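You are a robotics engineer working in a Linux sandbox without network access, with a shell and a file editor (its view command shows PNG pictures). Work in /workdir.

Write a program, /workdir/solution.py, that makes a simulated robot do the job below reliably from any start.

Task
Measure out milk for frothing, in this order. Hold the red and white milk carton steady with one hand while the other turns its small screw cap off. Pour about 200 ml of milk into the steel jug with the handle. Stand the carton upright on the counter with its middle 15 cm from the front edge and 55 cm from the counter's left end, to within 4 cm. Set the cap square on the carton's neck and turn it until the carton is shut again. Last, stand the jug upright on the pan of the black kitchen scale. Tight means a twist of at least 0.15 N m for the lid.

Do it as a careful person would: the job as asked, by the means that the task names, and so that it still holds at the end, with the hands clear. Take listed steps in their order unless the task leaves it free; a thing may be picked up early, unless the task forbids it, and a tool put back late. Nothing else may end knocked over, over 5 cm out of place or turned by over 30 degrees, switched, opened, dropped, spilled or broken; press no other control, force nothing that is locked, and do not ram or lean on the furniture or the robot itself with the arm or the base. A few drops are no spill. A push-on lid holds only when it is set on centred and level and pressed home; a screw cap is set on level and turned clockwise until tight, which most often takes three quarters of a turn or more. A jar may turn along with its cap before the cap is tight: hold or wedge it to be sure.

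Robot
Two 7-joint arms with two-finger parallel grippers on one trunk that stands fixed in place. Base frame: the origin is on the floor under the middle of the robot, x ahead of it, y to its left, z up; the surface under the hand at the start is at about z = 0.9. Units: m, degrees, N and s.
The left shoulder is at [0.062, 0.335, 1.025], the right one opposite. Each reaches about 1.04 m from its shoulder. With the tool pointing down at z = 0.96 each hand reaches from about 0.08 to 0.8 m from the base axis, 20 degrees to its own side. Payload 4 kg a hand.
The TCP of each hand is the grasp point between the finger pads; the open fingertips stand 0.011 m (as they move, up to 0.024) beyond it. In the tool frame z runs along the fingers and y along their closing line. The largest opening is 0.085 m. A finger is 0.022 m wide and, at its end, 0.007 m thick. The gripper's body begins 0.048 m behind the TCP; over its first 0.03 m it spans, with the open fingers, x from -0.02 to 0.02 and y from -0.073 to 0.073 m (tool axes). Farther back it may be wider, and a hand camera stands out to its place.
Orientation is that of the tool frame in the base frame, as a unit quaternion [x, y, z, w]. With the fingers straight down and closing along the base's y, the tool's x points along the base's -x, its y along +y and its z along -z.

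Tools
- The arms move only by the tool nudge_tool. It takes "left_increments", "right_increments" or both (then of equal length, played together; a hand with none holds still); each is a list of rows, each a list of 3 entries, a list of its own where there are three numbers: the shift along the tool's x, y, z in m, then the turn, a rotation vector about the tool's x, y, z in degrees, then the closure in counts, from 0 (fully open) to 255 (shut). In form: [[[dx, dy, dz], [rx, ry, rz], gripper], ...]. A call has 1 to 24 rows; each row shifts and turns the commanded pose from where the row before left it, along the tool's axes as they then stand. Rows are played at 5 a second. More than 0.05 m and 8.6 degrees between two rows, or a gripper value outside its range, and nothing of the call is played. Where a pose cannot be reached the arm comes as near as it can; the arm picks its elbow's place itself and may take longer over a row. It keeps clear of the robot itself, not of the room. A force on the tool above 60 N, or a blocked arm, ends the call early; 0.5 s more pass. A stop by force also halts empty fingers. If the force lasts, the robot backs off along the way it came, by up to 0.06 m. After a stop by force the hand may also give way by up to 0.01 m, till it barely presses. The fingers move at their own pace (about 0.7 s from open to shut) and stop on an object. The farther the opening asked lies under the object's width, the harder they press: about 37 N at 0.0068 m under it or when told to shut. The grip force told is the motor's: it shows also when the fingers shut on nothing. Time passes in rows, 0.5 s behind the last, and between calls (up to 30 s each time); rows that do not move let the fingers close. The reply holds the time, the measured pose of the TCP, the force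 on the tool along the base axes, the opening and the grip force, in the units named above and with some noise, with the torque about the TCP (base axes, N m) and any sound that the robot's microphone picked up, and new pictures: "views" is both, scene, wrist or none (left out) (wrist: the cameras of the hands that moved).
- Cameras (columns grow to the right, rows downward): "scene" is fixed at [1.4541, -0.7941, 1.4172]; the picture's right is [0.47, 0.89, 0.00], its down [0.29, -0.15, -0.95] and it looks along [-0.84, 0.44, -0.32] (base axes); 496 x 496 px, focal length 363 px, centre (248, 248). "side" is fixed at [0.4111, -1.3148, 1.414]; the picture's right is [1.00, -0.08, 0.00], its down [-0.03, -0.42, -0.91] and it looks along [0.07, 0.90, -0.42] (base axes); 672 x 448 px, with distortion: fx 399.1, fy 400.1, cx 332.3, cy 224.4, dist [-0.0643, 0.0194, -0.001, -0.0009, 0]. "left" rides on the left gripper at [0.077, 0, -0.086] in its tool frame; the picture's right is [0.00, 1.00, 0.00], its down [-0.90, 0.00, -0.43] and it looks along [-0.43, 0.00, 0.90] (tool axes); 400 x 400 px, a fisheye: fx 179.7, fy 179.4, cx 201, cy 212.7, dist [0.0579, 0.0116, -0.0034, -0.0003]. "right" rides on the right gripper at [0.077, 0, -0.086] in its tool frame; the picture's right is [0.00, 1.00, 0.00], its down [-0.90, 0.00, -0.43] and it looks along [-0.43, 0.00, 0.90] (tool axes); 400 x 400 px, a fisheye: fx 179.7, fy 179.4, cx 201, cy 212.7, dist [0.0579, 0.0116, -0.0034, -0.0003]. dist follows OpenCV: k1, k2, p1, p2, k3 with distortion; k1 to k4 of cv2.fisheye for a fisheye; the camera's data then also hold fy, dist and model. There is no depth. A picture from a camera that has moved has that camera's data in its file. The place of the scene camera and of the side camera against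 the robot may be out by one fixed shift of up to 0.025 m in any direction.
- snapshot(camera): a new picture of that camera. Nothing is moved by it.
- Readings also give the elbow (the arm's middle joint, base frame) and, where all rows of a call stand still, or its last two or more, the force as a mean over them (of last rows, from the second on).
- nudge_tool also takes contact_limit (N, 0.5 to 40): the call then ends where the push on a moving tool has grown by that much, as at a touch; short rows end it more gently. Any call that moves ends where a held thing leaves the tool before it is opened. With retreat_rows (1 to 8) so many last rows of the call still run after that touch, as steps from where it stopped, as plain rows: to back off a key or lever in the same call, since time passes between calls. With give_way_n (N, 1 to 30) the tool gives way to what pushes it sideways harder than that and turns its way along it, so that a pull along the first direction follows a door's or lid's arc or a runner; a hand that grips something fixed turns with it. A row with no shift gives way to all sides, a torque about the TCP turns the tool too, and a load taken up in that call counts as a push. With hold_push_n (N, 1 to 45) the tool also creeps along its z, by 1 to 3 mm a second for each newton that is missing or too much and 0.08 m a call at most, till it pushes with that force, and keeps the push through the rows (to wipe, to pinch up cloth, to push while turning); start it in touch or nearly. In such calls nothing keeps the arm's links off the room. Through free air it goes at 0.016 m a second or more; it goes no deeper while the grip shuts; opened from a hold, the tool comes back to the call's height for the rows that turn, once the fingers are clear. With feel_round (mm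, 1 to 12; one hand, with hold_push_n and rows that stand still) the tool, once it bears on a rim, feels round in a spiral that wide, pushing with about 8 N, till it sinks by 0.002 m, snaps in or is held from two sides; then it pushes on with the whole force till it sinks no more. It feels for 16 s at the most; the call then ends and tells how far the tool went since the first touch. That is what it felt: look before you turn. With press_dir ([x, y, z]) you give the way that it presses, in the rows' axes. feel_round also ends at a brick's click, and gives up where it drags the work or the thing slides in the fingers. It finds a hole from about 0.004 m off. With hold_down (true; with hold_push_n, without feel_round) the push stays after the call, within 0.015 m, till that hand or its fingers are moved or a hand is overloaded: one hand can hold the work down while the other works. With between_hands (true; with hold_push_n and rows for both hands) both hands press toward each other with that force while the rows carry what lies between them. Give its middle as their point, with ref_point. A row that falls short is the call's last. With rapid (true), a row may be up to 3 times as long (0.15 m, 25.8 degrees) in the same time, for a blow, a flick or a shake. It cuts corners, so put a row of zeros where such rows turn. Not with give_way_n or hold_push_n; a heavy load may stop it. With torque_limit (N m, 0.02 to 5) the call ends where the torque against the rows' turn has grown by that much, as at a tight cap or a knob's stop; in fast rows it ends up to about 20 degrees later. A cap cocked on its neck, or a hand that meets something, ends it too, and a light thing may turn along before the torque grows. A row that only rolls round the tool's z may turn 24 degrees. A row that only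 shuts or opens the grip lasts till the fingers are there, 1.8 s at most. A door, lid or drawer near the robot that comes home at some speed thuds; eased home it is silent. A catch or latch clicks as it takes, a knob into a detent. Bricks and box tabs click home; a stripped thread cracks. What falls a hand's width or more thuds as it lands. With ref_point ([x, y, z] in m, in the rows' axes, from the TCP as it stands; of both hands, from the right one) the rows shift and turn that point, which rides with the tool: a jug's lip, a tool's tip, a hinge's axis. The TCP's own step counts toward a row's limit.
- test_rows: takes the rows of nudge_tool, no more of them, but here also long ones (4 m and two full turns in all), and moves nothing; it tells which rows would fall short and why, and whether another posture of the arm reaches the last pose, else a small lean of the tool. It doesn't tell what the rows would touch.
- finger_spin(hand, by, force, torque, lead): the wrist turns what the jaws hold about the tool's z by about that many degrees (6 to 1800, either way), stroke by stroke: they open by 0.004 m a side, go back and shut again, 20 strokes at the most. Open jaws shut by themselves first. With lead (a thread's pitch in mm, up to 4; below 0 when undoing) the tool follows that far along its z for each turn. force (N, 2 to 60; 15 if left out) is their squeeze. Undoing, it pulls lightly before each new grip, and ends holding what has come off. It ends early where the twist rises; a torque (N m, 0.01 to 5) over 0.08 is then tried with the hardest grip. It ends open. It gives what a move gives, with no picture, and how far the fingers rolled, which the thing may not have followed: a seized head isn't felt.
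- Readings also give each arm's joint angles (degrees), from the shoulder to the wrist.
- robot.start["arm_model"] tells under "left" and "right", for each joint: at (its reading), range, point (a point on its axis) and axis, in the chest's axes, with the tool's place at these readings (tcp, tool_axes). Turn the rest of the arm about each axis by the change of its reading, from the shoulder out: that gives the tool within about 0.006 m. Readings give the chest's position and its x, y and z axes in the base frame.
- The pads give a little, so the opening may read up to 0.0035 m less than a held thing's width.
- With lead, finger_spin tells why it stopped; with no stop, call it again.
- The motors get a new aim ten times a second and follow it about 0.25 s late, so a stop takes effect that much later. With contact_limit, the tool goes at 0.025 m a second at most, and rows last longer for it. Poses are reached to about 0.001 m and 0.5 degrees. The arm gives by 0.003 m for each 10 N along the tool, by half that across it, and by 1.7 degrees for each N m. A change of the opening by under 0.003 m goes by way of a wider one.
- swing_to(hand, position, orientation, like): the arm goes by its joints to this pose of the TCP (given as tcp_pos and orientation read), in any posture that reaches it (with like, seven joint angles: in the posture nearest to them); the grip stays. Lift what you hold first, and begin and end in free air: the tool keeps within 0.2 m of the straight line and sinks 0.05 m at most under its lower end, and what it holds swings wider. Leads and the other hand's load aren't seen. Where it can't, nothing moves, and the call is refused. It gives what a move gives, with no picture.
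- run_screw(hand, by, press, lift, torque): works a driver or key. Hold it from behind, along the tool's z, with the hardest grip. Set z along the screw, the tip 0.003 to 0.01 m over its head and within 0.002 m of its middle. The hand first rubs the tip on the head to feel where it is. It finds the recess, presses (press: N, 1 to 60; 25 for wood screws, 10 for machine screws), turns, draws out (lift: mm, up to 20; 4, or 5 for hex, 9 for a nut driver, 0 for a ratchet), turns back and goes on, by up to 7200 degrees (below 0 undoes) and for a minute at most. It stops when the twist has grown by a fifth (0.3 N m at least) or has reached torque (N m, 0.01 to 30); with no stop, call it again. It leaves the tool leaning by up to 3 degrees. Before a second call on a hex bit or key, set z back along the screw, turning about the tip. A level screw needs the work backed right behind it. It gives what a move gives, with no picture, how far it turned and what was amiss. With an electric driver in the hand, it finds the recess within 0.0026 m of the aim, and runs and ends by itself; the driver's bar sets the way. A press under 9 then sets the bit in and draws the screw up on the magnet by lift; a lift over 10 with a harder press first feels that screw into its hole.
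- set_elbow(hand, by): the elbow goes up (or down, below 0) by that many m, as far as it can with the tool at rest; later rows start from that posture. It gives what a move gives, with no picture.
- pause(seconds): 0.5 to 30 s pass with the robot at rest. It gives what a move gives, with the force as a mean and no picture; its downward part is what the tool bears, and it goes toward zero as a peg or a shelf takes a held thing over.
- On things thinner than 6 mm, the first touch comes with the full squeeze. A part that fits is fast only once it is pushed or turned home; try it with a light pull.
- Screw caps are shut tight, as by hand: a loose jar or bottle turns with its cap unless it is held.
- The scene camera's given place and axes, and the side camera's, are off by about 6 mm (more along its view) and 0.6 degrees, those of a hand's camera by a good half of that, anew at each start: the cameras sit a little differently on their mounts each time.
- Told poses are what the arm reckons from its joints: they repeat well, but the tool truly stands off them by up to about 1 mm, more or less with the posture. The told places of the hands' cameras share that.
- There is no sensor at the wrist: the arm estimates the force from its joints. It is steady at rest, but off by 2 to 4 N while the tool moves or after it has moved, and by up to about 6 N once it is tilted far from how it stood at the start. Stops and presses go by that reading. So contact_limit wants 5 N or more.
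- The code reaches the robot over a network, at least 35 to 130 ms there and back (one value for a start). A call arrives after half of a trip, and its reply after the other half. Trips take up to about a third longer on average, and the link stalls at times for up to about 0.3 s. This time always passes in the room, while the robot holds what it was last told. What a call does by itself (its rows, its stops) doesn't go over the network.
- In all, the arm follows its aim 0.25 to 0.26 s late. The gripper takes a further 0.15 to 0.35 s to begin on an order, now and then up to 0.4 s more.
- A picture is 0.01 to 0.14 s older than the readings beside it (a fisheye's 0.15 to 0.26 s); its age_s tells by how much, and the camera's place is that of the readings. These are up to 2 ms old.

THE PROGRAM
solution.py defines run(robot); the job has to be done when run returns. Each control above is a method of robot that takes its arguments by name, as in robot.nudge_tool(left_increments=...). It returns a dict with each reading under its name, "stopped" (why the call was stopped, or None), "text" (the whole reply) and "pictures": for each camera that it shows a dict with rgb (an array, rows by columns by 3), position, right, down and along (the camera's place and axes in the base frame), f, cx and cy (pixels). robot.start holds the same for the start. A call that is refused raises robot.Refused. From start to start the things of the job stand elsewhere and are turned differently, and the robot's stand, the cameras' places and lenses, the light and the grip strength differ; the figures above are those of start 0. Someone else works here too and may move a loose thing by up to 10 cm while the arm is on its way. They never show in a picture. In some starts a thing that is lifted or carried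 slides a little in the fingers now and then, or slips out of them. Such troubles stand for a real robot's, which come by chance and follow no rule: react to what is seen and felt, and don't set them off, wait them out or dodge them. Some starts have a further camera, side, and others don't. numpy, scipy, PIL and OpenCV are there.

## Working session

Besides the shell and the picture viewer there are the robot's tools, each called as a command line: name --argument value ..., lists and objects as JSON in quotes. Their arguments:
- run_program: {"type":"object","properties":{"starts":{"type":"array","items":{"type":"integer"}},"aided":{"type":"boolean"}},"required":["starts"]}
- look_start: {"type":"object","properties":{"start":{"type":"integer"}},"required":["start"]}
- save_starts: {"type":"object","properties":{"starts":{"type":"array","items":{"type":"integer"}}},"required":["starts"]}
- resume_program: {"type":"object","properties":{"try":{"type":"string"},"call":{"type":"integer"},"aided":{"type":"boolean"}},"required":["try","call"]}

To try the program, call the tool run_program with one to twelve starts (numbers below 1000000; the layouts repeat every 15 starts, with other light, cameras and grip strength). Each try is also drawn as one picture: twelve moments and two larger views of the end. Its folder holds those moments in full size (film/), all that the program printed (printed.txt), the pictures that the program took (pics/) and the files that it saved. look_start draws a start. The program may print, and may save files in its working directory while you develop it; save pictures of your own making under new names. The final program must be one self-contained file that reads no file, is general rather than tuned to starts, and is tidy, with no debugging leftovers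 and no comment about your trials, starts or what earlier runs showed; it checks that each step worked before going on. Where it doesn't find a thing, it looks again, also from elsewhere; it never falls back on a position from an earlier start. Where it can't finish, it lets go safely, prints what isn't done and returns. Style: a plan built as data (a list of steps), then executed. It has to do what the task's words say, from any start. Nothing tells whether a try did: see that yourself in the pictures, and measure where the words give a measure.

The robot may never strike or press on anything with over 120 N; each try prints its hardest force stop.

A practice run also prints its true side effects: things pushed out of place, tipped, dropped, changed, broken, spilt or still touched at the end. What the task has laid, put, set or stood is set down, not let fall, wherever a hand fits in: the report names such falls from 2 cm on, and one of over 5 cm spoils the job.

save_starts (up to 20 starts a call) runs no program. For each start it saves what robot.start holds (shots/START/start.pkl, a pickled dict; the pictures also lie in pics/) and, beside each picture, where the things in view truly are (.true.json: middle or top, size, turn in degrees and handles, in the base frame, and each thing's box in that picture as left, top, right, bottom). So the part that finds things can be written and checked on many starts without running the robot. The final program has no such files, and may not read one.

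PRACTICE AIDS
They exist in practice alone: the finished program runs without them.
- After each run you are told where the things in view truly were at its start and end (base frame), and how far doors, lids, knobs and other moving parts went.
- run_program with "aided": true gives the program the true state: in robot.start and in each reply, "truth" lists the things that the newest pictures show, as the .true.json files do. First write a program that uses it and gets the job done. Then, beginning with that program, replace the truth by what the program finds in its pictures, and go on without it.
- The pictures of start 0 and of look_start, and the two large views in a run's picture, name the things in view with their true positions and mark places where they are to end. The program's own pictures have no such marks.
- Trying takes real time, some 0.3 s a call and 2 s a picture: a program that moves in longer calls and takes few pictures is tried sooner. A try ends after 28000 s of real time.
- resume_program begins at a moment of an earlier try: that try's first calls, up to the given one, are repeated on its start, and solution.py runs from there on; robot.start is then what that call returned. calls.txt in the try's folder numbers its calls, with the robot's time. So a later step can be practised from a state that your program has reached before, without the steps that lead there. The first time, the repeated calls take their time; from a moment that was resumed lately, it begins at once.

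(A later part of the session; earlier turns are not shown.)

```bash
cd /workdir && ls && ls src runs | head -120 && cat src/head.py src/motion.py
```

```text
brief.py
crop.py
held.py
mont.py
moves.py
pics
runs
shots
show_truth.py
showsnaps.py
solution.py
src
ss.py
start0
t1.py
t10.py
t2.py
t3.py
t4.py
t5.py
t6.py
t7.py
t8.py
t9.py
v
vt.py
runs:
002_start12
004_start9
005_start9
006_start9
007_start9
008_start9
009_start9
010_start0
010_start13
010_start5
011_start1
011_start13
011_start2
011_start3
011_start4
011_start5
012_start10
012_start11
012_start12
012_start14
012_start15
012_start17
012_start24
012_start6
012_start7
012_start8

src:
a1.py
cam.py
dev.py
e1.py
e2.py
e3.py
e4.py
e5.py
e6.py
e7.py
head.py
kin.py
lib0.py
motion.py
vision.py
"""Measure out milk for frothing: uncap the carton, pour into the jug, shut it, weigh the jug."""
from collections import namedtuple

import cv2
import numpy as np
from scipy import ndimage, optimize
from scipy.spatial.transform import Rotation

COUNTER = 0.9                                   # height of the work surface
CAMERA = np.array([0.077, 0.0, -0.086])         # a hand's camera in its tool frame
CARTON_WIDTH, CARTON_TOP, NECK_TOP = 0.069, 1.12, 1.133
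CAP_RADIUS, CAP_HEIGHT, CAP_TOP = 0.0135, 0.011, 1.136
JUG_HEIGHT, JUG_MOUTH, JUG_WIDTH = 0.11, 0.0347, 0.074
PAN = 0.918                                     # height of the scale's pan


import numpy as np
import cv2
from scipy import ndimage, optimize
from scipy.spatial.transform import Rotation


class Unfinished(Exception):
    """A step could not be done."""


def wrap(angle, period=360.0):
    return (angle + period / 2) % period - period / 2


def heading(angle):
    """Level unit vector (x, y) at that many degrees from the base's x."""
    return np.array([np.cos(np.radians(angle)), np.sin(np.radians(angle))])


def pose(xy, z, azimuth, tilt=0.0, roll=0.0):
    """A tool pose. The fingers lean by tilt from straight down toward azimuth; at roll 0 they
    close along a level line and the camera is on the side of the azimuth, or on top."""
    return np.array([xy[0], xy[1], z, azimuth, tilt, roll], float)


def axes(p):
    """The tool's x, y, z of a pose, as columns."""
    return Rotation.from_euler("ZYZ", [p[3], 180.0 - p[4], 180.0 + p[5]], degrees=True).as_matrix()


def shifted(p, offset):
    """The pose moved by an offset given in its own axes."""
    return np.r_[p[:3] + axes(p) @ np.asarray(offset, float), p[3:]]


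def raised(p, by):
    return p + [0, 0, by, 0, 0, 0]


def between(a, b, step, turn):
    """Poses from a (left out) to b, at most step metres and turn degrees apart."""
    change = b - a
    count = max(np.linalg.norm(change[:3]) / step, np.abs(change[3:]).sum() / turn, 1)
    return list(np.linspace(a, b, int(np.ceil(count - 1e-6)) + 1)[1:])


class Kinematics:
    """One arm's geometry, for judging beforehand what it can reach."""

    def __init__(self, model, chest):
        self.zero = np.array(model["at"])
        self.low, self.high = np.array(model["range"]).T
        self.points = np.array(model["point"]) + chest
        self.joint_axes = np.array(model["axis"]) / np.linalg.norm(model["axis"], axis=1)[:, None]
        self.tcp = np.array(model["tcp"]) + chest
        self.tool = Rotation.from_matrix(np.array(model["tool_axes"]).T).as_matrix()

    def forward(self, joints):
        """The TCP, the tool's axes, and a point and the direction of each joint's axis."""
        turns = Rotation.from_rotvec(self.joint_axes * (joints - self.zero)[:, None], degrees=True)
        rot, shift, points, directions = np.eye(3), np.zeros(3), [], []
        for point, axis, turn in zip(self.points, self.joint_axes, turns.as_matrix()):
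            points.append(rot @ point + shift)
            directions.append(rot @ axis)
            shift = shift + rot @ (point - turn @ point)
            rot = rot @ turn
        return rot @ self.tcp + shift, rot @ self.tool, np.array(points), np.array(directions)

    def follow(self, joints, poses):
        """The joint angles after going through the poses, or None if that nears a joint's end."""
        joints = np.array(joints, float)
        for p in poses:
            goal = axes(p)
            for _ in range(25):
                tcp, tool, points, directions = self.forward(joints)
                miss = np.r_[p[:3] - tcp, 0.3 * Rotation.from_matrix(goal @ tool.T).as_rotvec()]
                if np.linalg.norm(miss) < 5e-4:
                    break
                jac = np.vstack([np.cross(directions, tcp - points).T, 0.3 * directions.T])
                change = np.degrees(jac.T @ np.linalg.solve(jac @ jac.T + 1e-4 * np.eye(6), miss))
                joints += change * min(1.0, 15.0 / np.abs(change).max())
                joints = np.clip(joints, self.low + [3, 3, 3, 14, 3, 3, 8], self.high - [3, 3, 3, 3, 3, 3, 8])
            else:
                return None
        return joints


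class Hand:
    """One arm with its gripper and camera."""

    def __init__(self, robot, side):
        self.robot, self.side = robot, side
        self.reply = robot.start
        self.arm = Kinematics(robot.start["arm_model"][side], np.array(robot.start["chest position"]))
        self.closure = 0
        self.aim = None

    def reading(self, name):
        return np.array(self.reply[f"{self.side}_{name}"], float)

    @property
    def place(self):
        return self.reading("tcp_pos")

    @property
    def turn(self):
        return Rotation.from_quat(self.reading("orientation")).as_matrix()

    @property
    def width(self):
        return float(self.reading("width"))

    def swing(self, goal, posture):
        self.reply = self.robot.swing_to(hand=self.side, position=goal[:3].tolist(), like=list(posture),
                                         orientation=Rotation.from_matrix(axes(goal)).as_quat().tolist())
        self.aim = goal
        self.check_arrival()

    def play(self, poses, **options):
        """Go through closely spaced poses. Returns why it stopped early, or None."""
        for first in range(0, len(poses), 24):
            part, rows = poses[first:first + 24], []
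            place, turn = self.place, self.turn
            for p in part:
                goal = axes(p)
                rows.append([(turn.T @ (p[:3] - place)).tolist(),
                             Rotation.from_matrix(turn.T @ goal).as_rotvec(degrees=True).tolist(),
                             int(self.closure)])
                place, turn = p[:3], goal
            self.reply = self.robot.nudge_tool(**{f"{self.side}_increments": rows}, **options)
            self.aim = part[-1]
            if self.reply["stopped"] or self.miss() > 0.009:
                nearest = min(part, key=self.miss)
                self.aim = np.r_[self.place, nearest[3:]]
                return self.reply["stopped"] or "it falls short"
        return None

    def miss(self, p=None):
        """How far the tool is from a pose (its aim by default), 1 degree counting as 1 mm."""
        p = self.aim if p is None else p
        angle = np.degrees(Rotation.from_matrix(self.turn.T @ axes(p)).magnitude())
        return max(np.linalg.norm(self.place - p[:3]), 0.001 * angle)

    def check_arrival(self):
        if self.reply["stopped"] or self.miss() > 0.009:
            raise Unfinished(f"the {self.side} hand did not get to its place: {self.reply['stopped']}")

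    def route(self, stops, step, turn):
        return [p for a, b in zip([self.aim, *stops], stops) for p in between(a, b, step, turn)]

    def go(self, *stops, step=0.04, turn=7.0):
        """Move through free air."""
        stopped = self.play(self.route(stops, step, turn))
        if stopped:
            raise Unfinished(f"the {self.side} hand was held up: {stopped}")

    def feel(self, goal, step=0.01, limit=8.0):
        """Move slowly toward a pose. True if the hand met something on the way."""
        return self.play(self.route([goal], step, 4.0), contact_limit=limit) is not None

    def jaws(self, closure):
        self.closure = closure
        self.reply = self.robot.nudge_tool(**{f"{self.side}_increments": [[[0, 0, 0], [0, 0, 0], closure]]})
        return self.width

    def spin(self, by, **options):
        """Turn what the jaws hold about the upright tool. Returns why it ended."""
        self.reply = self.robot.finger_spin(hand=self.side, by=by, **options)
        joints, y = self.reading("joint angles"), self.turn[:, 1]
        rough = joints[6] + np.degrees(np.arctan2(*(self.place - self.arm.points[1])[1::-1]))
        self.aim = pose(self.place, self.place[2], rough + wrap(np.degrees(np.arctan2(y[0], -y[1])) - rough))
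        return self.reply["stopped"] or ""

    def wait(self, seconds):
        self.reply = self.robot.pause(seconds=seconds)
```

```bash
cd /workdir && cat src/vision.py src/dev.py src/a1.py
```

```text
class View:
    """A picture of a hand's fisheye camera, read by places in the room."""

    def __init__(self, picture, shift=(0.0, 0.0, 0.0)):
        self.picture = picture
        self.image = np.asarray(picture["rgb"], np.float32)
        self.position = np.array(picture["position"]) + shift
        self.axes = np.array([picture["right"], picture["down"], picture["along"]])

    def pixels(self, points):
        """Columns and rows of points, counted from the picture's centre."""
        x, y, z = np.moveaxis((points - self.position) @ self.axes.T, -1, 0)
        radius = np.hypot(x, y) + 1e-9
        angle = np.arctan2(radius, z)
        scale = angle * np.polyval([*self.picture["dist"][::-1], 1.0], angle ** 2) / radius
        return self.picture["f"] * x * scale, self.picture["fy"] * y * scale

    def colours(self, points):
        column, row = self.pixels(points)
        where = np.stack([column + self.picture["cx"], row + self.picture["cy"]], -1).astype(np.float32)
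        found = cv2.remap(self.image, where.reshape(-1, where.shape[-2], 2), None, cv2.INTER_LINEAR)
        return found.reshape(points.shape)

    def shows(self, points):
        """Which points lie inside the picture and are not behind the open fingers."""
        column, row = self.pixels(points)
        return (np.hypot(column, row) < 195) & ((row < 20) | ((row < 70) & (np.abs(column) < 50)))


def level_grid(low, high, z, cell):
    """Points of a level rectangle, indexed by x, then y."""
    xs, ys = np.arange(low[0], high[0], cell), np.arange(low[1], high[1], cell)
    return np.stack(np.meshgrid(xs, ys, [z], indexing="ij"), -1)[:, :, 0]


def redness(rgb):
    red, green, blue = np.moveaxis(rgb, -1, 0)
    return np.clip((red - 2 * green + blue) / (red + green + blue + 40) / 0.3 - 0.1, 0, 1)


def woodiness(rgb):
    red, _, blue = np.moveaxis(rgb, -1, 0)
    return np.clip((red - blue) / (red + blue + 20) / 0.5, 0, 1)


def brightness(rgb):
    return np.log(rgb.mean(-1) + 10)


def greyness(rgb):
    """High on dull steel and black plastic, low on wood and on anything pale."""
    return 1 - 0.6 * woodiness(rgb) - 0.6 * np.clip(rgb[..., 0] / 200, 0, 1)


def turned(points, yaw):
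    return points @ Rotation.from_euler("z", yaw, degrees=True).as_matrix().T


def outline(corners, spacing=0.003):
    """Points along a line that runs anticlockwise round a thing, and their outward normals."""
    corners = np.array(corners, float)
    length = np.r_[0, np.cumsum(np.linalg.norm(np.diff(corners, axis=0), axis=1))]
    marks = np.linspace(0, length[-1], round(length[-1] / spacing) + 1)
    ends = np.stack([np.interp(marks, length, c) for c in corners.T], -1)
    normals = np.cross(np.diff(ends, axis=0), [0, 0, 1])
    return np.stack([(ends[1:] + ends[:-1]) / 2, normals / np.linalg.norm(normals, axis=1)[:, None]])


def ring(radius, first=0, last=360):
    return [(*radius * heading(a), 0) for a in np.linspace(first, last, 40)]


def box(length, width):
    return [(x * length / 2, y * width / 2, 0) for x, y in ((1, 1), (-1, 1), (-1, -1), (1, -1), (1, 1))]


Look = namedtuple("Look", "edge feature period slack")    # feature: what is high inside the edge
Seen = namedtuple("Seen", "xy yaw size quality")

CARTON_LOOK = Look(outline(box(0.0685, 0.0685)), redness, 90, 0.002)
COLLAR_LOOK = Look(outline(ring(0.0167), 0.002), lambda rgb: 1 - redness(rgb), 10, 0.0)
CAP_LOOK = Look(outline(ring(CAP_RADIUS), 0.002), redness, 10, 0.0)
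SCALE_LOOK = Look(outline(box(0.22, 0.168), 0.008), greyness, 180, 0.003)
JUG_LOOK = Look(np.concatenate([
    outline(ring(JUG_MOUTH, 20, 138) + [(-0.045, 0.005, 0), (-0.045, -0.005, 0)] + ring(JUG_MOUTH, 222, 340)),
    outline([(0.041, -0.008, -0.012), (0.06, -0.008, -0.012), (0.078, -0.008, -0.025)]),
    outline([(0.078, 0.008, -0.025), (0.06, 0.008, -0.012), (0.041, 0.008, -0.012)])], 1), greyness, 360, 0.0)


def search(view, look, z, low, high, cell=0.002):
    """The best match of a thing's outline at height z whose middle lies in a rectangle."""
    pad = int(np.linalg.norm(look.edge[0], axis=1).max() / cell) + 4
    grid = level_grid(np.array(low) - pad * cell, np.array(high) + pad * cell, z, cell)
    shown = view.shows(grid)
    feature = ndimage.gaussian_filter(look.feature(view.colours(grid)), 1.0)
    slopes = [slope * shown for slope in np.gradient(np.asarray(feature, np.float32))]
    yaws = np.arange(0, look.period, 10)
    matches = 0
    for axis, slope in enumerate(slopes):
        kernels = np.zeros((len(yaws), 2 * pad + 1, 2 * pad + 1), np.float32)
        for kernel, yaw in zip(kernels, yaws):
            points, normals = turned(look.edge, yaw)
            np.add.at(kernel, tuple(np.round(points[:, :2] / cell + pad).astype(int).T), -normals[:, axis])
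        matches = matches + np.array([cv2.matchTemplate(slope, kernel, cv2.TM_CCORR) for kernel in kernels])
    peaks = np.argwhere(matches == ndimage.maximum_filter(matches, 9, mode=("wrap", "nearest", "nearest")))
    peaks = sorted(peaks, key=lambda peak: -matches[tuple(peak)])[:20]
    fits = [refine(view, look, z, grid[i + pad, j + pad, :2], yaws[k]) for k, i, j in peaks]
    return max(fits, key=lambda seen: seen.quality)


def refine(view, look, z, xy, yaw):
    """Fit an outline closely. The quality is the share of it that lies on a clear edge."""
    fit = np.array([*xy, yaw, 1.0])
    pixel = np.linalg.norm(view.position - [*xy, z]) / view.picture["f"]
    slack = 1.2 * pixel + look.slack
    for reach in np.array([6, 5, 4, 3, 3]) + round(look.slack / pixel):
        points, normals = turned(look.edge, fit[2])
        points = fit[3] * points
        places = points + [*fit[:2], z]
        offsets = np.linspace(-reach, reach, 4 * reach + 1)[:, None] * pixel
        profile = look.feature(view.colours(places + offsets[..., None] * normals))
        fall = np.clip(profile[:-3] - profile[3:], 1e-3, None) ** 4
        found = (fall * (offsets[:-3] + offsets[3:]) / 2).sum(0) / fall.sum(0)
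        clear = (profile[:2 * reach].mean(0) - profile[-2 * reach:].mean(0) > 0.1) & view.shows(places)
        moves = np.c_[normals[:, :2], np.radians(np.cross(points, normals)[:, 2]), (points * normals).sum(1)]
        miss = found
        for tolerance in (3.0, 1.5, 0.8):
            weights = clear / (1 + (miss / (tolerance * slack)) ** 2)
            change = np.linalg.lstsq(moves * weights[:, None], found * weights, rcond=1e-5)[0]
            miss = found - moves @ change
        fit += np.clip(change, [-0.01, -0.01, -8, 0.88 - fit[3]], [0.01, 0.01, 8, 1.12 - fit[3]])
    return Seen(fit[:2], wrap(fit[2], look.period), fit[3], np.mean(clear & (np.abs(miss) < slack)))


def carton_from_above(view, near, radius):
    """The carton's top: its turn and size from the red square, its middle from the white collar."""
    top = search(view, CARTON_LOOK, CARTON_TOP, near - radius, near + radius)
    collar = refine(view, COLLAR_LOOK, CARTON_TOP + 0.004, top.xy, 0)
    return top._replace(xy=collar.xy) if collar.quality > 0.8 else top


def camera_error(sights):
    """How far the camera sits off its told place, in tool axes, from fits of the carton's top
    seen from straight above at several azimuths. Also gives how badly the fits disagree."""
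    rows = np.vstack([np.c_[np.eye(2), -turn[:2, :2]] for turn, _, _ in sights])
    places = np.concatenate([seen.xy for _, _, seen in sights])
    solved = np.linalg.lstsq(rows, places, rcond=None)[0]
    nearer = np.median([height * (1 - 1 / seen.size) for _, height, seen in sights])
    return np.r_[solved[2:], nearer], np.abs(rows @ solved - places).max()


def strongest_step(view, feature, grid):
    """Where along a grid's first index a feature rises most, and by how much."""
    shown = view.shows(grid)
    values = np.ma.array(feature(view.colours(grid)), mask=~shown)
    rise = np.ma.median(values[4:] - values[:-4], axis=1).filled(0) * (shown[4:] & shown[:-4]).any(1)
    index = ndimage.gaussian_filter1d(rise, 1.0).argmax()
    return grid[index + 2, 0], rise[index]


# ---- development only
import pickle, time, sys
class Spy:
    def __init__(s, robot):
        s._r = robot; s.start = robot.start; s.Refused = robot.Refused; s.n = 0; s.last = robot.start; s.t0 = time.time(); s.tag=''
    def __getattr__(s, name):
        f = getattr(s._r, name)
        def call(**k):
            t0 = time.time(); r = f(**k); dt = time.time() - t0
            if name == 'snapshot':
                s.n += 1; cam = k['camera']
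                tag = s.tag or sys._getframe(2).f_code.co_name; s.tag = ''
                pickle.dump(dict(pic=r['pictures'][cam], last={a: b for a, b in s.last.items() if a not in ('pictures','arm_model')}, truth=r.get('truth'), cam=cam, taken=r.get('taken')), open(f'snap_{s.n:03d}_{tag}.pkl', 'wb'))
                tt = {t['name']: (t['centre'], t['yaw'], t['tilt']) for t in r.get('truth') or [] if t['name'] in ('milk carton', 'lid', 'steel milk jug')}
                print(f'  . snap {s.n} {tag} ({dt:.0f}s)', tt or '')
            elif 'time' in r:
                s.last = r
                h = k.get('hand') or ('left' if 'left_increments' in k or name == 'pause' else 'right')
                ex = ' | '.join(l for l in r['text'].split('\n') if not l.startswith(('left_', 'right_', 'chest', 'time')) and 'joints allow' not in l)
                print(f"  . {r['time']:.1f} {name[:5]} {h[0]} ({dt:.0f}s) P{r[h+'_tcp_pos']} J{[round(a) for a in r[h+'_joint angles']]} F{r[h+'_ft_force']} w{r[h+'_width']} g{r[h+'_grasp_force']} {ex[:200]}")
            return r
        return call

CAM = np.array([0.077, 0, -0.086])
POUR = False
def eye(xy, z, az, tilt=0): return shifted(pose(xy, z, az, tilt), -CAM)
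def run(robot):
    try: job(robot)
    except Exception as ex:
        import traceback; print(traceback.format_exc()[-600:])
    print(' '*3000+'end')
def job(robot):
    robot = Spy(robot)
    L, R = Hand(robot, 'left'), Hand(robot, 'right')
    T = {t['name']: t for t in robot.start['truth']}
    def snap(tag, cam='right'):
        robot.tag = tag
        r = robot.snapshot(camera=cam); T.update({t['name']: t for t in r['truth']})
    def carton(): return np.array(T['milk carton']['centre'][:2]), T['milk carton']['yaw']
    def jug():
        y = T['steel milk jug']['yaw']; return np.array(T['steel milk jug']['centre'][:2]) - 0.0195*heading(y), y
    s = T['counter front strip']['top']; e, w = s[0]-0.13, s[1]+0.65
    PARK = pose([0.2,0.12],1.22,-55); PJ=[50,-7,-5,81,0,106,0]
    L.swing(PARK, PJ)
    R.swing(eye([0.45,-0.33],1.37,0,15), [0,-4,0,70,0,98,0]); snap('surveyA')
    R.go(eye([0.46,0.0],1.37,25,22)); snap('surveyB')
    C = np.array([e+0.14, w-0.63]); G = np.array([e+0.15, w-0.55]); J = np.array([0.525, w-0.32]); HF=52
    c, cy = carton()
    R.go(eye(c,1.33,0,10), eye(c,1.27,0)); snap('top0')
    for a in (-80, 80):
        c, cy = carton(); R.go(eye(c,1.27,a)); snap(f'top{a}')
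    c, cy = carton(); a = cy % 90
    R.go(pose(c,1.17,a)); snap('c_above')
    c2, cy2 = carton()
    if np.linalg.norm(c2-c) > 0.003: print('MOVED carton', c, c2); c=c2; a=cy2%90; R.go(pose(c,1.17,a))
    print('touch', R.feel(pose(c,1.098,a), 0.02, 10), R.jaws(255))
    R.go(pose(c,1.108,a)); R.go(pose(C,1.106,45), step=0.02, turn=6); snap('c_carried')
    R.feel(pose(C,1.094,45), 0.004); R.jaws(0)
    R.go(pose(C,1.19,45))
    # jug
    for attempt in range(4):
        j, hy = jug()
        az = np.degrees(np.arctan2(j[1]+0.335, j[0]-0.062))
        if attempt == 0: R.go(eye(j,1.31,az,22))
        R.go(eye(j,1.21,az,15)); snap('j_top')
        j, hy = jug()
        if np.linalg.norm(j-J) < 0.012 and abs(wrap(hy-HF)) < 10: break
        best = None; t0=time.process_time()
        for tilt in (0, 20, 35):
            for share in (1, 0.5, 0):
                cands = [(a, t) for d in (0, 14, -14, 25, -25) for a in [hy+d+180*k for k in range(-2,3)] for t in (wrap(HF-hy),) if -140 < a < 200]
                for a, t in sorted(cands, key=lambda c: abs(c[0]+share*c[1]/2-az)+2*abs(wrap(c[0]-hy,180))):
                    pick = pose(j,0.992,a,tilt); put = pose(J,0.992,a+share*t,tilt)
                    if tilt and abs(a-az) > 75: continue
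                    if R.arm.follow(R.reading('joint angles'), R.route([shifted(pick,[0,0,-0.06]), pick, put, shifted(put,[0,0,-0.06])], 0.1, 30)) is not None:
                        best = pick, put; break
                if best: break
            if best: break
        print('plan', best, time.process_time()-t0)
        pick, put = best
        R.go(raised(shifted(pick,[0,0,-0.06]),0.02), shifted(pick,[0,0,-0.06])); snap('j_above')
        j2, hy2 = jug()
        if np.linalg.norm(j2-j) > 0.003: print('MOVED jug', j, j2); R.go(raised(R.aim,0.04)); continue
        print('touch', R.feel(pick, 0.02, 10), R.jaws(255))
        R.go(raised(pick,0.008)); R.go(raised(put,0.008), step=0.025, turn=7); snap('j_carried')
        R.feel(raised(put,-0.004), 0.004, 6); R.jaws(0)
        R.go(shifted(put,[0,0,-0.06]))
    j, hy = jug()
    AZ=-25; tip=heading(AZ+90)
    WATCH = eye(j+0.115*heading(AZ)+0.015*tip, 1.21, 65, 25)
    R.go(raised(R.aim,0.08), eye(C,1.33,45,10), eye(C,1.27,0)); snap('top_staged')
    c, cy = carton()
    HOLD = pose(c,1.02,-45+wrap(cy+45,90),90)
    L.swing(raised(shifted(HOLD,[0,0,-0.15]),0.12), [67,28,-1,120,-26,-62,12])
    L.go(shifted(HOLD,[0,0,-0.09]))
    print('touch', L.feel(HOLD, 0.02, 10), L.jaws(255)); snap('top_held'); snap('l_held','left')
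    c = np.array(T['lid']['centre'][:2])
    R.closure=125; R.go(pose(c,1.184,0), pose(c,1.147,0), step=0.02)
    print('cap', R.jaws(255)); snap('capgrip')
    for k in range(3):
        if 'come off' in R.spin(-540, force=30, lead=-3): break
    R.closure=255
    off = R.aim.copy(); held = L.place
    R.go(raised(off,0.04), step=0.01); snap('capoff')
    R.go(eye(c,1.28,0)); snap('top_open')
    def at(theta, back, z): return shifted(pose(j-back*tip, z, AZ, 90, -theta), [-0.113,0,0])
    R.go(eye(c+[0.03,0.05],1.34,30,20), raised(WATCH,0.12))
    L.go(raised(HOLD,0.012), step=0.01)
    L.go(at(0,0.14,1.145), step=0.025, turn=4); snap('carried','left')
    L.go(at(25,0.06,1.14), at(45,0.028,1.10), at(58,0.022,1.077), step=0.015, turn=4)
    R.go(WATCH); snap('watch58'); snap('l_58','left')
    if POUR:
        L.go(at(66,0.02,1.066), step=0.01, turn=3)
        L.go(at(74,0.02,1.059), at(81,0.02,1.055), step=0.01, turn=1.0); snap('pour')
        for k in range(6):
            L.go(at(81.25+0.25*k,0.02,1.055)); snap('pour')
        L.go(at(66,0.018,1.066), step=0.01, turn=5); snap('poured')
        L.go(at(58,0.022,1.077), step=0.01, turn=4); snap('poured58')
    R.go(raised(WATCH,0.12))
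    L.go(at(45,0.028,1.10), at(25,0.06,1.14), at(0,0.14,1.145), step=0.02, turn=5)
    L.go(pose(G,1.032,-45,90), step=0.025, turn=4)
    L.feel(pose(G,1.017,-45,90), 0.004)
    L.jaws(0); L.go(pose(G,1.02,-45,90)); L.jaws(255)
    R.go(eye(j-0.02*heading(45),1.3,45,25), eye(j-0.085*heading(30),1.2,30,35)); snap('levelC'); R.go(raised(R.aim,0.12))
    R.go(eye(G,1.33,30,10), eye(G,1.28,0)); snap('top_goal')
    g, _ = carton()
    R.go(pose(g,1.19,60), pose(g,1.16,60), step=0.03); snap('cap_over')
    print('touch', R.feel(pose(g,1.146,60), 0.002, 6)); snap('cap_on')
    for k in range(2):
        if R.spin(540, force=30, lead=3, torque=0.25): break
    R.closure=125
    R.go(raised(R.aim,0.04), step=0.02); R.closure=0
    R.go(eye(g,1.27,0)); snap('top_shut')
    R.go(eye(g+[0.02,-0.14],1.31,0,10))
    L.jaws(0); L.go(shifted(L.aim,[0,0,-0.1])); L.go(raised(shifted(L.aim,[0,0,-0.04]),0.12))
    try: L.swing(PARK, PJ)
    except robot.Refused as ex:
        print('REFUSED', ex); L.go(pose([0.383,-0.1],1.2,-55,80)); L.swing(PARK, PJ)
    az=40
    S=np.array(T['kitchen scale pan']['top'][:2])
    R.go(eye(G+[0,0.08],1.33,az,20), eye(S-0.17*heading(az),1.27,az,35)); snap('scaleA')
    R.go(eye(j,1.27,az,25), eye(j,1.21,az,15)); snap('j_top2')
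    j, hy = jug(); S=np.array(T['kitchen scale pan']['top'][:2])
    pick = pose(j,0.997,az,58)
    R.go(raised(shifted(pick,[0,0,-0.08]),0.06), shifted(pick,[0,0,-0.07])); snap('j_ready')
    print('touch', R.feel(pick, 0.015, 8), R.jaws(255))
    R.go(raised(pick,0.03), step=0.01); snap('j_up')
    R.go(pose([S[0]-0.17,S[1]-0.04],1.027,az,58), step=0.015); snap('scale')
    R.go(pose(S,1.027,az,58), step=0.015); snap('j_over')
    R.feel(pose(S,1.011,az,58), 0.003, 6); R.jaws(0)
    R.go(shifted(R.aim,[0,0,-0.09]), step=0.02); snap('j_done')
    R.go(eye(S+[-0.16,-0.03],1.15,15,45)); snap('display')
    print('real', time.time()-robot.t0)
```

```bash
cd /workdir && cat vt.py ss.py held.py brief.py t10.py t6.py && ls runs/011_start1 runs/012_start7
```

```text
import sys,glob,pickle,re,time
src=open('src/head.py').read()+open('src/motion.py').read().split('Rotation\n',1)[1]+open('src/vision.py').read()
exec(src)
def snaps(runs,pat):
    for d in sorted(glob.glob(runs)):
        for f in sorted(glob.glob(d+'/snap*.pkl')):
            tag=f.split('snap_')[1][4:-4]
            if re.fullmatch(pat,tag):
                s=pickle.load(open(f,'rb')); s['T']={t['name']:t for t in s['truth'] or []}; s['run']=d; s['tag']=tag; s['name']=d.split('/')[1].replace('_start','/')+' '+f.split('snap_')[1][:-4]
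                s['R']=Rotation.from_quat(s['last'][s['cam']+'_orientation']).as_matrix()
                yield s
def jug(s):
    t=s['T']['steel milk jug']; return np.array(t['centre'][:2])-0.0195*heading(t['yaw']), t['yaw'], t['centre'][2]+0.055
def ew(s):
    t=s['T']['counter front strip']['top']; return t[0]-0.13,t[1]+0.65
import sys,glob,pickle,numpy as np,re
from mont import mont
d=sys.argv[1]; pat=sys.argv[2]; cols=int(sys.argv[3]); sc=float(sys.argv[4]); rows=int(sys.argv[5]) if len(sys.argv)>5 else 400
F=[f for f in sorted(glob.glob(d+'/snap*.pkl')) if re.search(pat,f.split('/')[-1])]
mont([np.ascontiguousarray(pickle.load(open(f,'rb'))['pic']['rgb'][:rows,:,::-1]) for f in F],'v/a.png',cols,sc,[f.split('/')[-2].split('start')[1]+' '+f.split('/')[-1][5:-4] for f in F])
import sys,glob,pickle,numpy as np,re
from scipy.spatial.transform import Rotation
for d in sorted(glob.glob(sys.argv[1])):
    out=[]
    for f in sorted(glob.glob(d+'/snap*.pkl')):
        s=pickle.load(open(f,'rb')); T={t['name']:t for t in s['truth'] or []}; tag=f.split('snap_')[1][4:-4]; l=s['last']
        for h in ('left','right'):
            if l[h+'_grasp_force']<10: continue
            w=l[h+'_width']; n='lid' if w<0.04 else 'milk carton' if w<0.070 else 'steel milk jug'
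            if n not in T or not re.search(sys.argv[2],n): continue
            R=Rotation.from_quat(l[h+'_orientation']).as_matrix(); c=np.array(T[n]['centre'],float)
            if n[0]=='s': y=np.radians(T[n]['yaw']); c[:2]-=0.0195*np.array([np.cos(y),np.sin(y)])
            v=R.T@(c-l[h+'_tcp_pos'])*1000
            out.append(f"{tag[:9]}({v[0]:.0f},{v[1]:.0f},{v[2]:.0f};{T[n]['tilt']})")
    print(d[9:], ' '.join(out))
import sys,re
for l in open(sys.argv[1]).read().split('\n')[int(sys.argv[2]):int(sys.argv[3])]:
    l=re.sub(r"head pan, tilt: \[.*?\]( \| )?","",l.strip()); l=l.replace("'steel milk jug'","J").replace("'milk carton'","C").replace("'lid'","L").replace(', ',',')
    l=re.sub(r"\(\d+s\) ","",l); l=l.replace('the force on the tool changed by as much as was asked; the commanded pose now lies','FORCE')
    if l: print(l[:int(sys.argv[4]) if len(sys.argv)>4 else 220])
from vt import *
cal=pickle.load(open('v/cal.pkl','rb'))
for d in sorted(glob.glob('runs/01[012]*')):
    A,B=list(snaps(d,'survey.')); e,w=ew(A); a,b=View(A['pic']),View(B['pic'])
    p,r=strongest_step(a,brightness,level_grid([0.25,-0.55],[0.6,-0.1],COUNTER,0.003)); E=p[0]
    g=level_grid([E+0.06,0.05],[E+0.26,0.55],COUNTER,0.003).swapaxes(0,1)
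    q,r2=strongest_step(b,lambda c:-woodiness(c),g); W=q[1]
    out=f"{d[5:]:12} e {1000*(E-e):.0f} {r:.2f} w {1000*(W-w):.0f} {r2:.2f}"
    t=A['T']['milk carton']; c=np.array(t['centre'][:2]); t0=time.time()
    f=search(a,CARTON_LOOK,CARTON_TOP,[E+0.03,W-0.9],[E+0.33,W-0.2],0.003); out+=f" C {np.round((f.xy-c)*1000)} {f.quality:.2f} {f.size:.2f}"
    j,y,z=jug(B)
    for v in (b,a):
        f=search(v,JUG_LOOK,1.01,[E+0.03,W-0.6],[E+0.28,W-0.04],0.003); out+=f" J {np.round((f.xy-j)*1000)} {wrap(f.yaw-y):.0f} {f.quality:.2f} {f.size:.2f}"
    S=np.array(B['T']['kitchen scale pan']['top'][:2])
    for s in [B]+list(snaps(d,'scaleA')):
        f=search(View(s['pic'],s['R']@cal[d]),SCALE_LOOK,PAN,[E+0.15,W-0.45],[E+0.6,W-0.05],0.004); out+=f" S {np.round((f.xy-S)*1000)} {wrap(f.yaw,180):.0f} {f.quality:.2f} {f.size:.2f}"
    print(out,round(time.time()-t0,1))
import sys,glob,pickle,numpy as np
sys.path.insert(0,'src')
from cam import *
from mont import mont
ims=[];labs=[]
for d in sorted(glob.glob(sys.argv[1])):
    for tag in ('scaleA','display'):
        f=glob.glob(d+f'/snap*_{tag}.pkl')[0]; s=pickle.load(open(f,'rb'))
        T={t['name']:t for t in s['truth']}
        S=np.array(T['kitchen scale pan']['top'])
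        ims.append(plane(s['pic'],S+[-0.095,0,0],[0,-1,0],[-1,0,0],0.08,0.0005)[80:240]); labs.append(d[-7:]+tag)
mont(ims,'v/a.png',4,1,labs)
runs/011_start1:
calls.txt
film
film.png
pics
printed.txt
snap_001_surveyA.pkl
snap_002_surveyB.pkl
snap_003_top0.pkl
snap_004_top-80.pkl
snap_005_top80.pkl
snap_006_c_above.pkl
snap_007_c_carried.pkl
snap_008_j_top.pkl
snap_009_j_above.pkl
snap_010_j_carried.pkl
snap_011_j_top.pkl
snap_012_top_staged.pkl
snap_013_top_held.pkl
snap_014_capgrip.pkl
snap_015_capoff.pkl
snap_016_top_open.pkl
snap_017_carried.pkl
snap_018_watch58.pkl
snap_019_pour.pkl
snap_020_pour.pkl
snap_021_pour.pkl
snap_022_pour.pkl
snap_023_pour.pkl
snap_024_pour.pkl
snap_025_pour.pkl
snap_026_poured.pkl
snap_027_poured58.pkl
snap_028_levelA.pkl
snap_029_levelB.pkl
snap_030_top_goal.pkl
snap_031_cap_over.pkl
snap_032_cap_on.pkl
snap_033_top_shut.pkl
snap_034_scaleA.pkl
snap_035_j_top2.pkl
snap_036_j_ready.pkl
snap_037_j_up.pkl
snap_038_scale.pkl
snap_039_j_over.pkl
snap_040_j_done.pkl
snap_041_display.pkl
solution.py

runs/012_start7:
calls.txt
film
film.png
pics
printed.txt
snap_001_surveyA.pkl
snap_002_surveyB.pkl
snap_003_top0.pkl
snap_004_top-80.pkl
snap_005_top80.pkl
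snap_006_c_above.pkl
snap_007_c_carried.pkl
snap_008_j_top.pkl
snap_009_j_above.pkl
snap_010_j_carried.pkl
snap_011_j_top.pkl
snap_012_top_staged.pkl
snap_013_top_held.pkl
snap_014_l_held.pkl
snap_015_capgrip.pkl
snap_016_capoff.pkl
snap_017_top_open.pkl
snap_018_carried.pkl
snap_019_watch58.pkl
snap_020_l_58.pkl
snap_021_levelC.pkl
snap_022_top_goal.pkl
snap_023_cap_over.pkl
snap_024_cap_on.pkl
snap_025_top_shut.pkl
snap_026_scaleA.pkl
snap_027_j_top2.pkl
snap_028_j_ready.pkl
snap_029_j_up.pkl
solution.py
```

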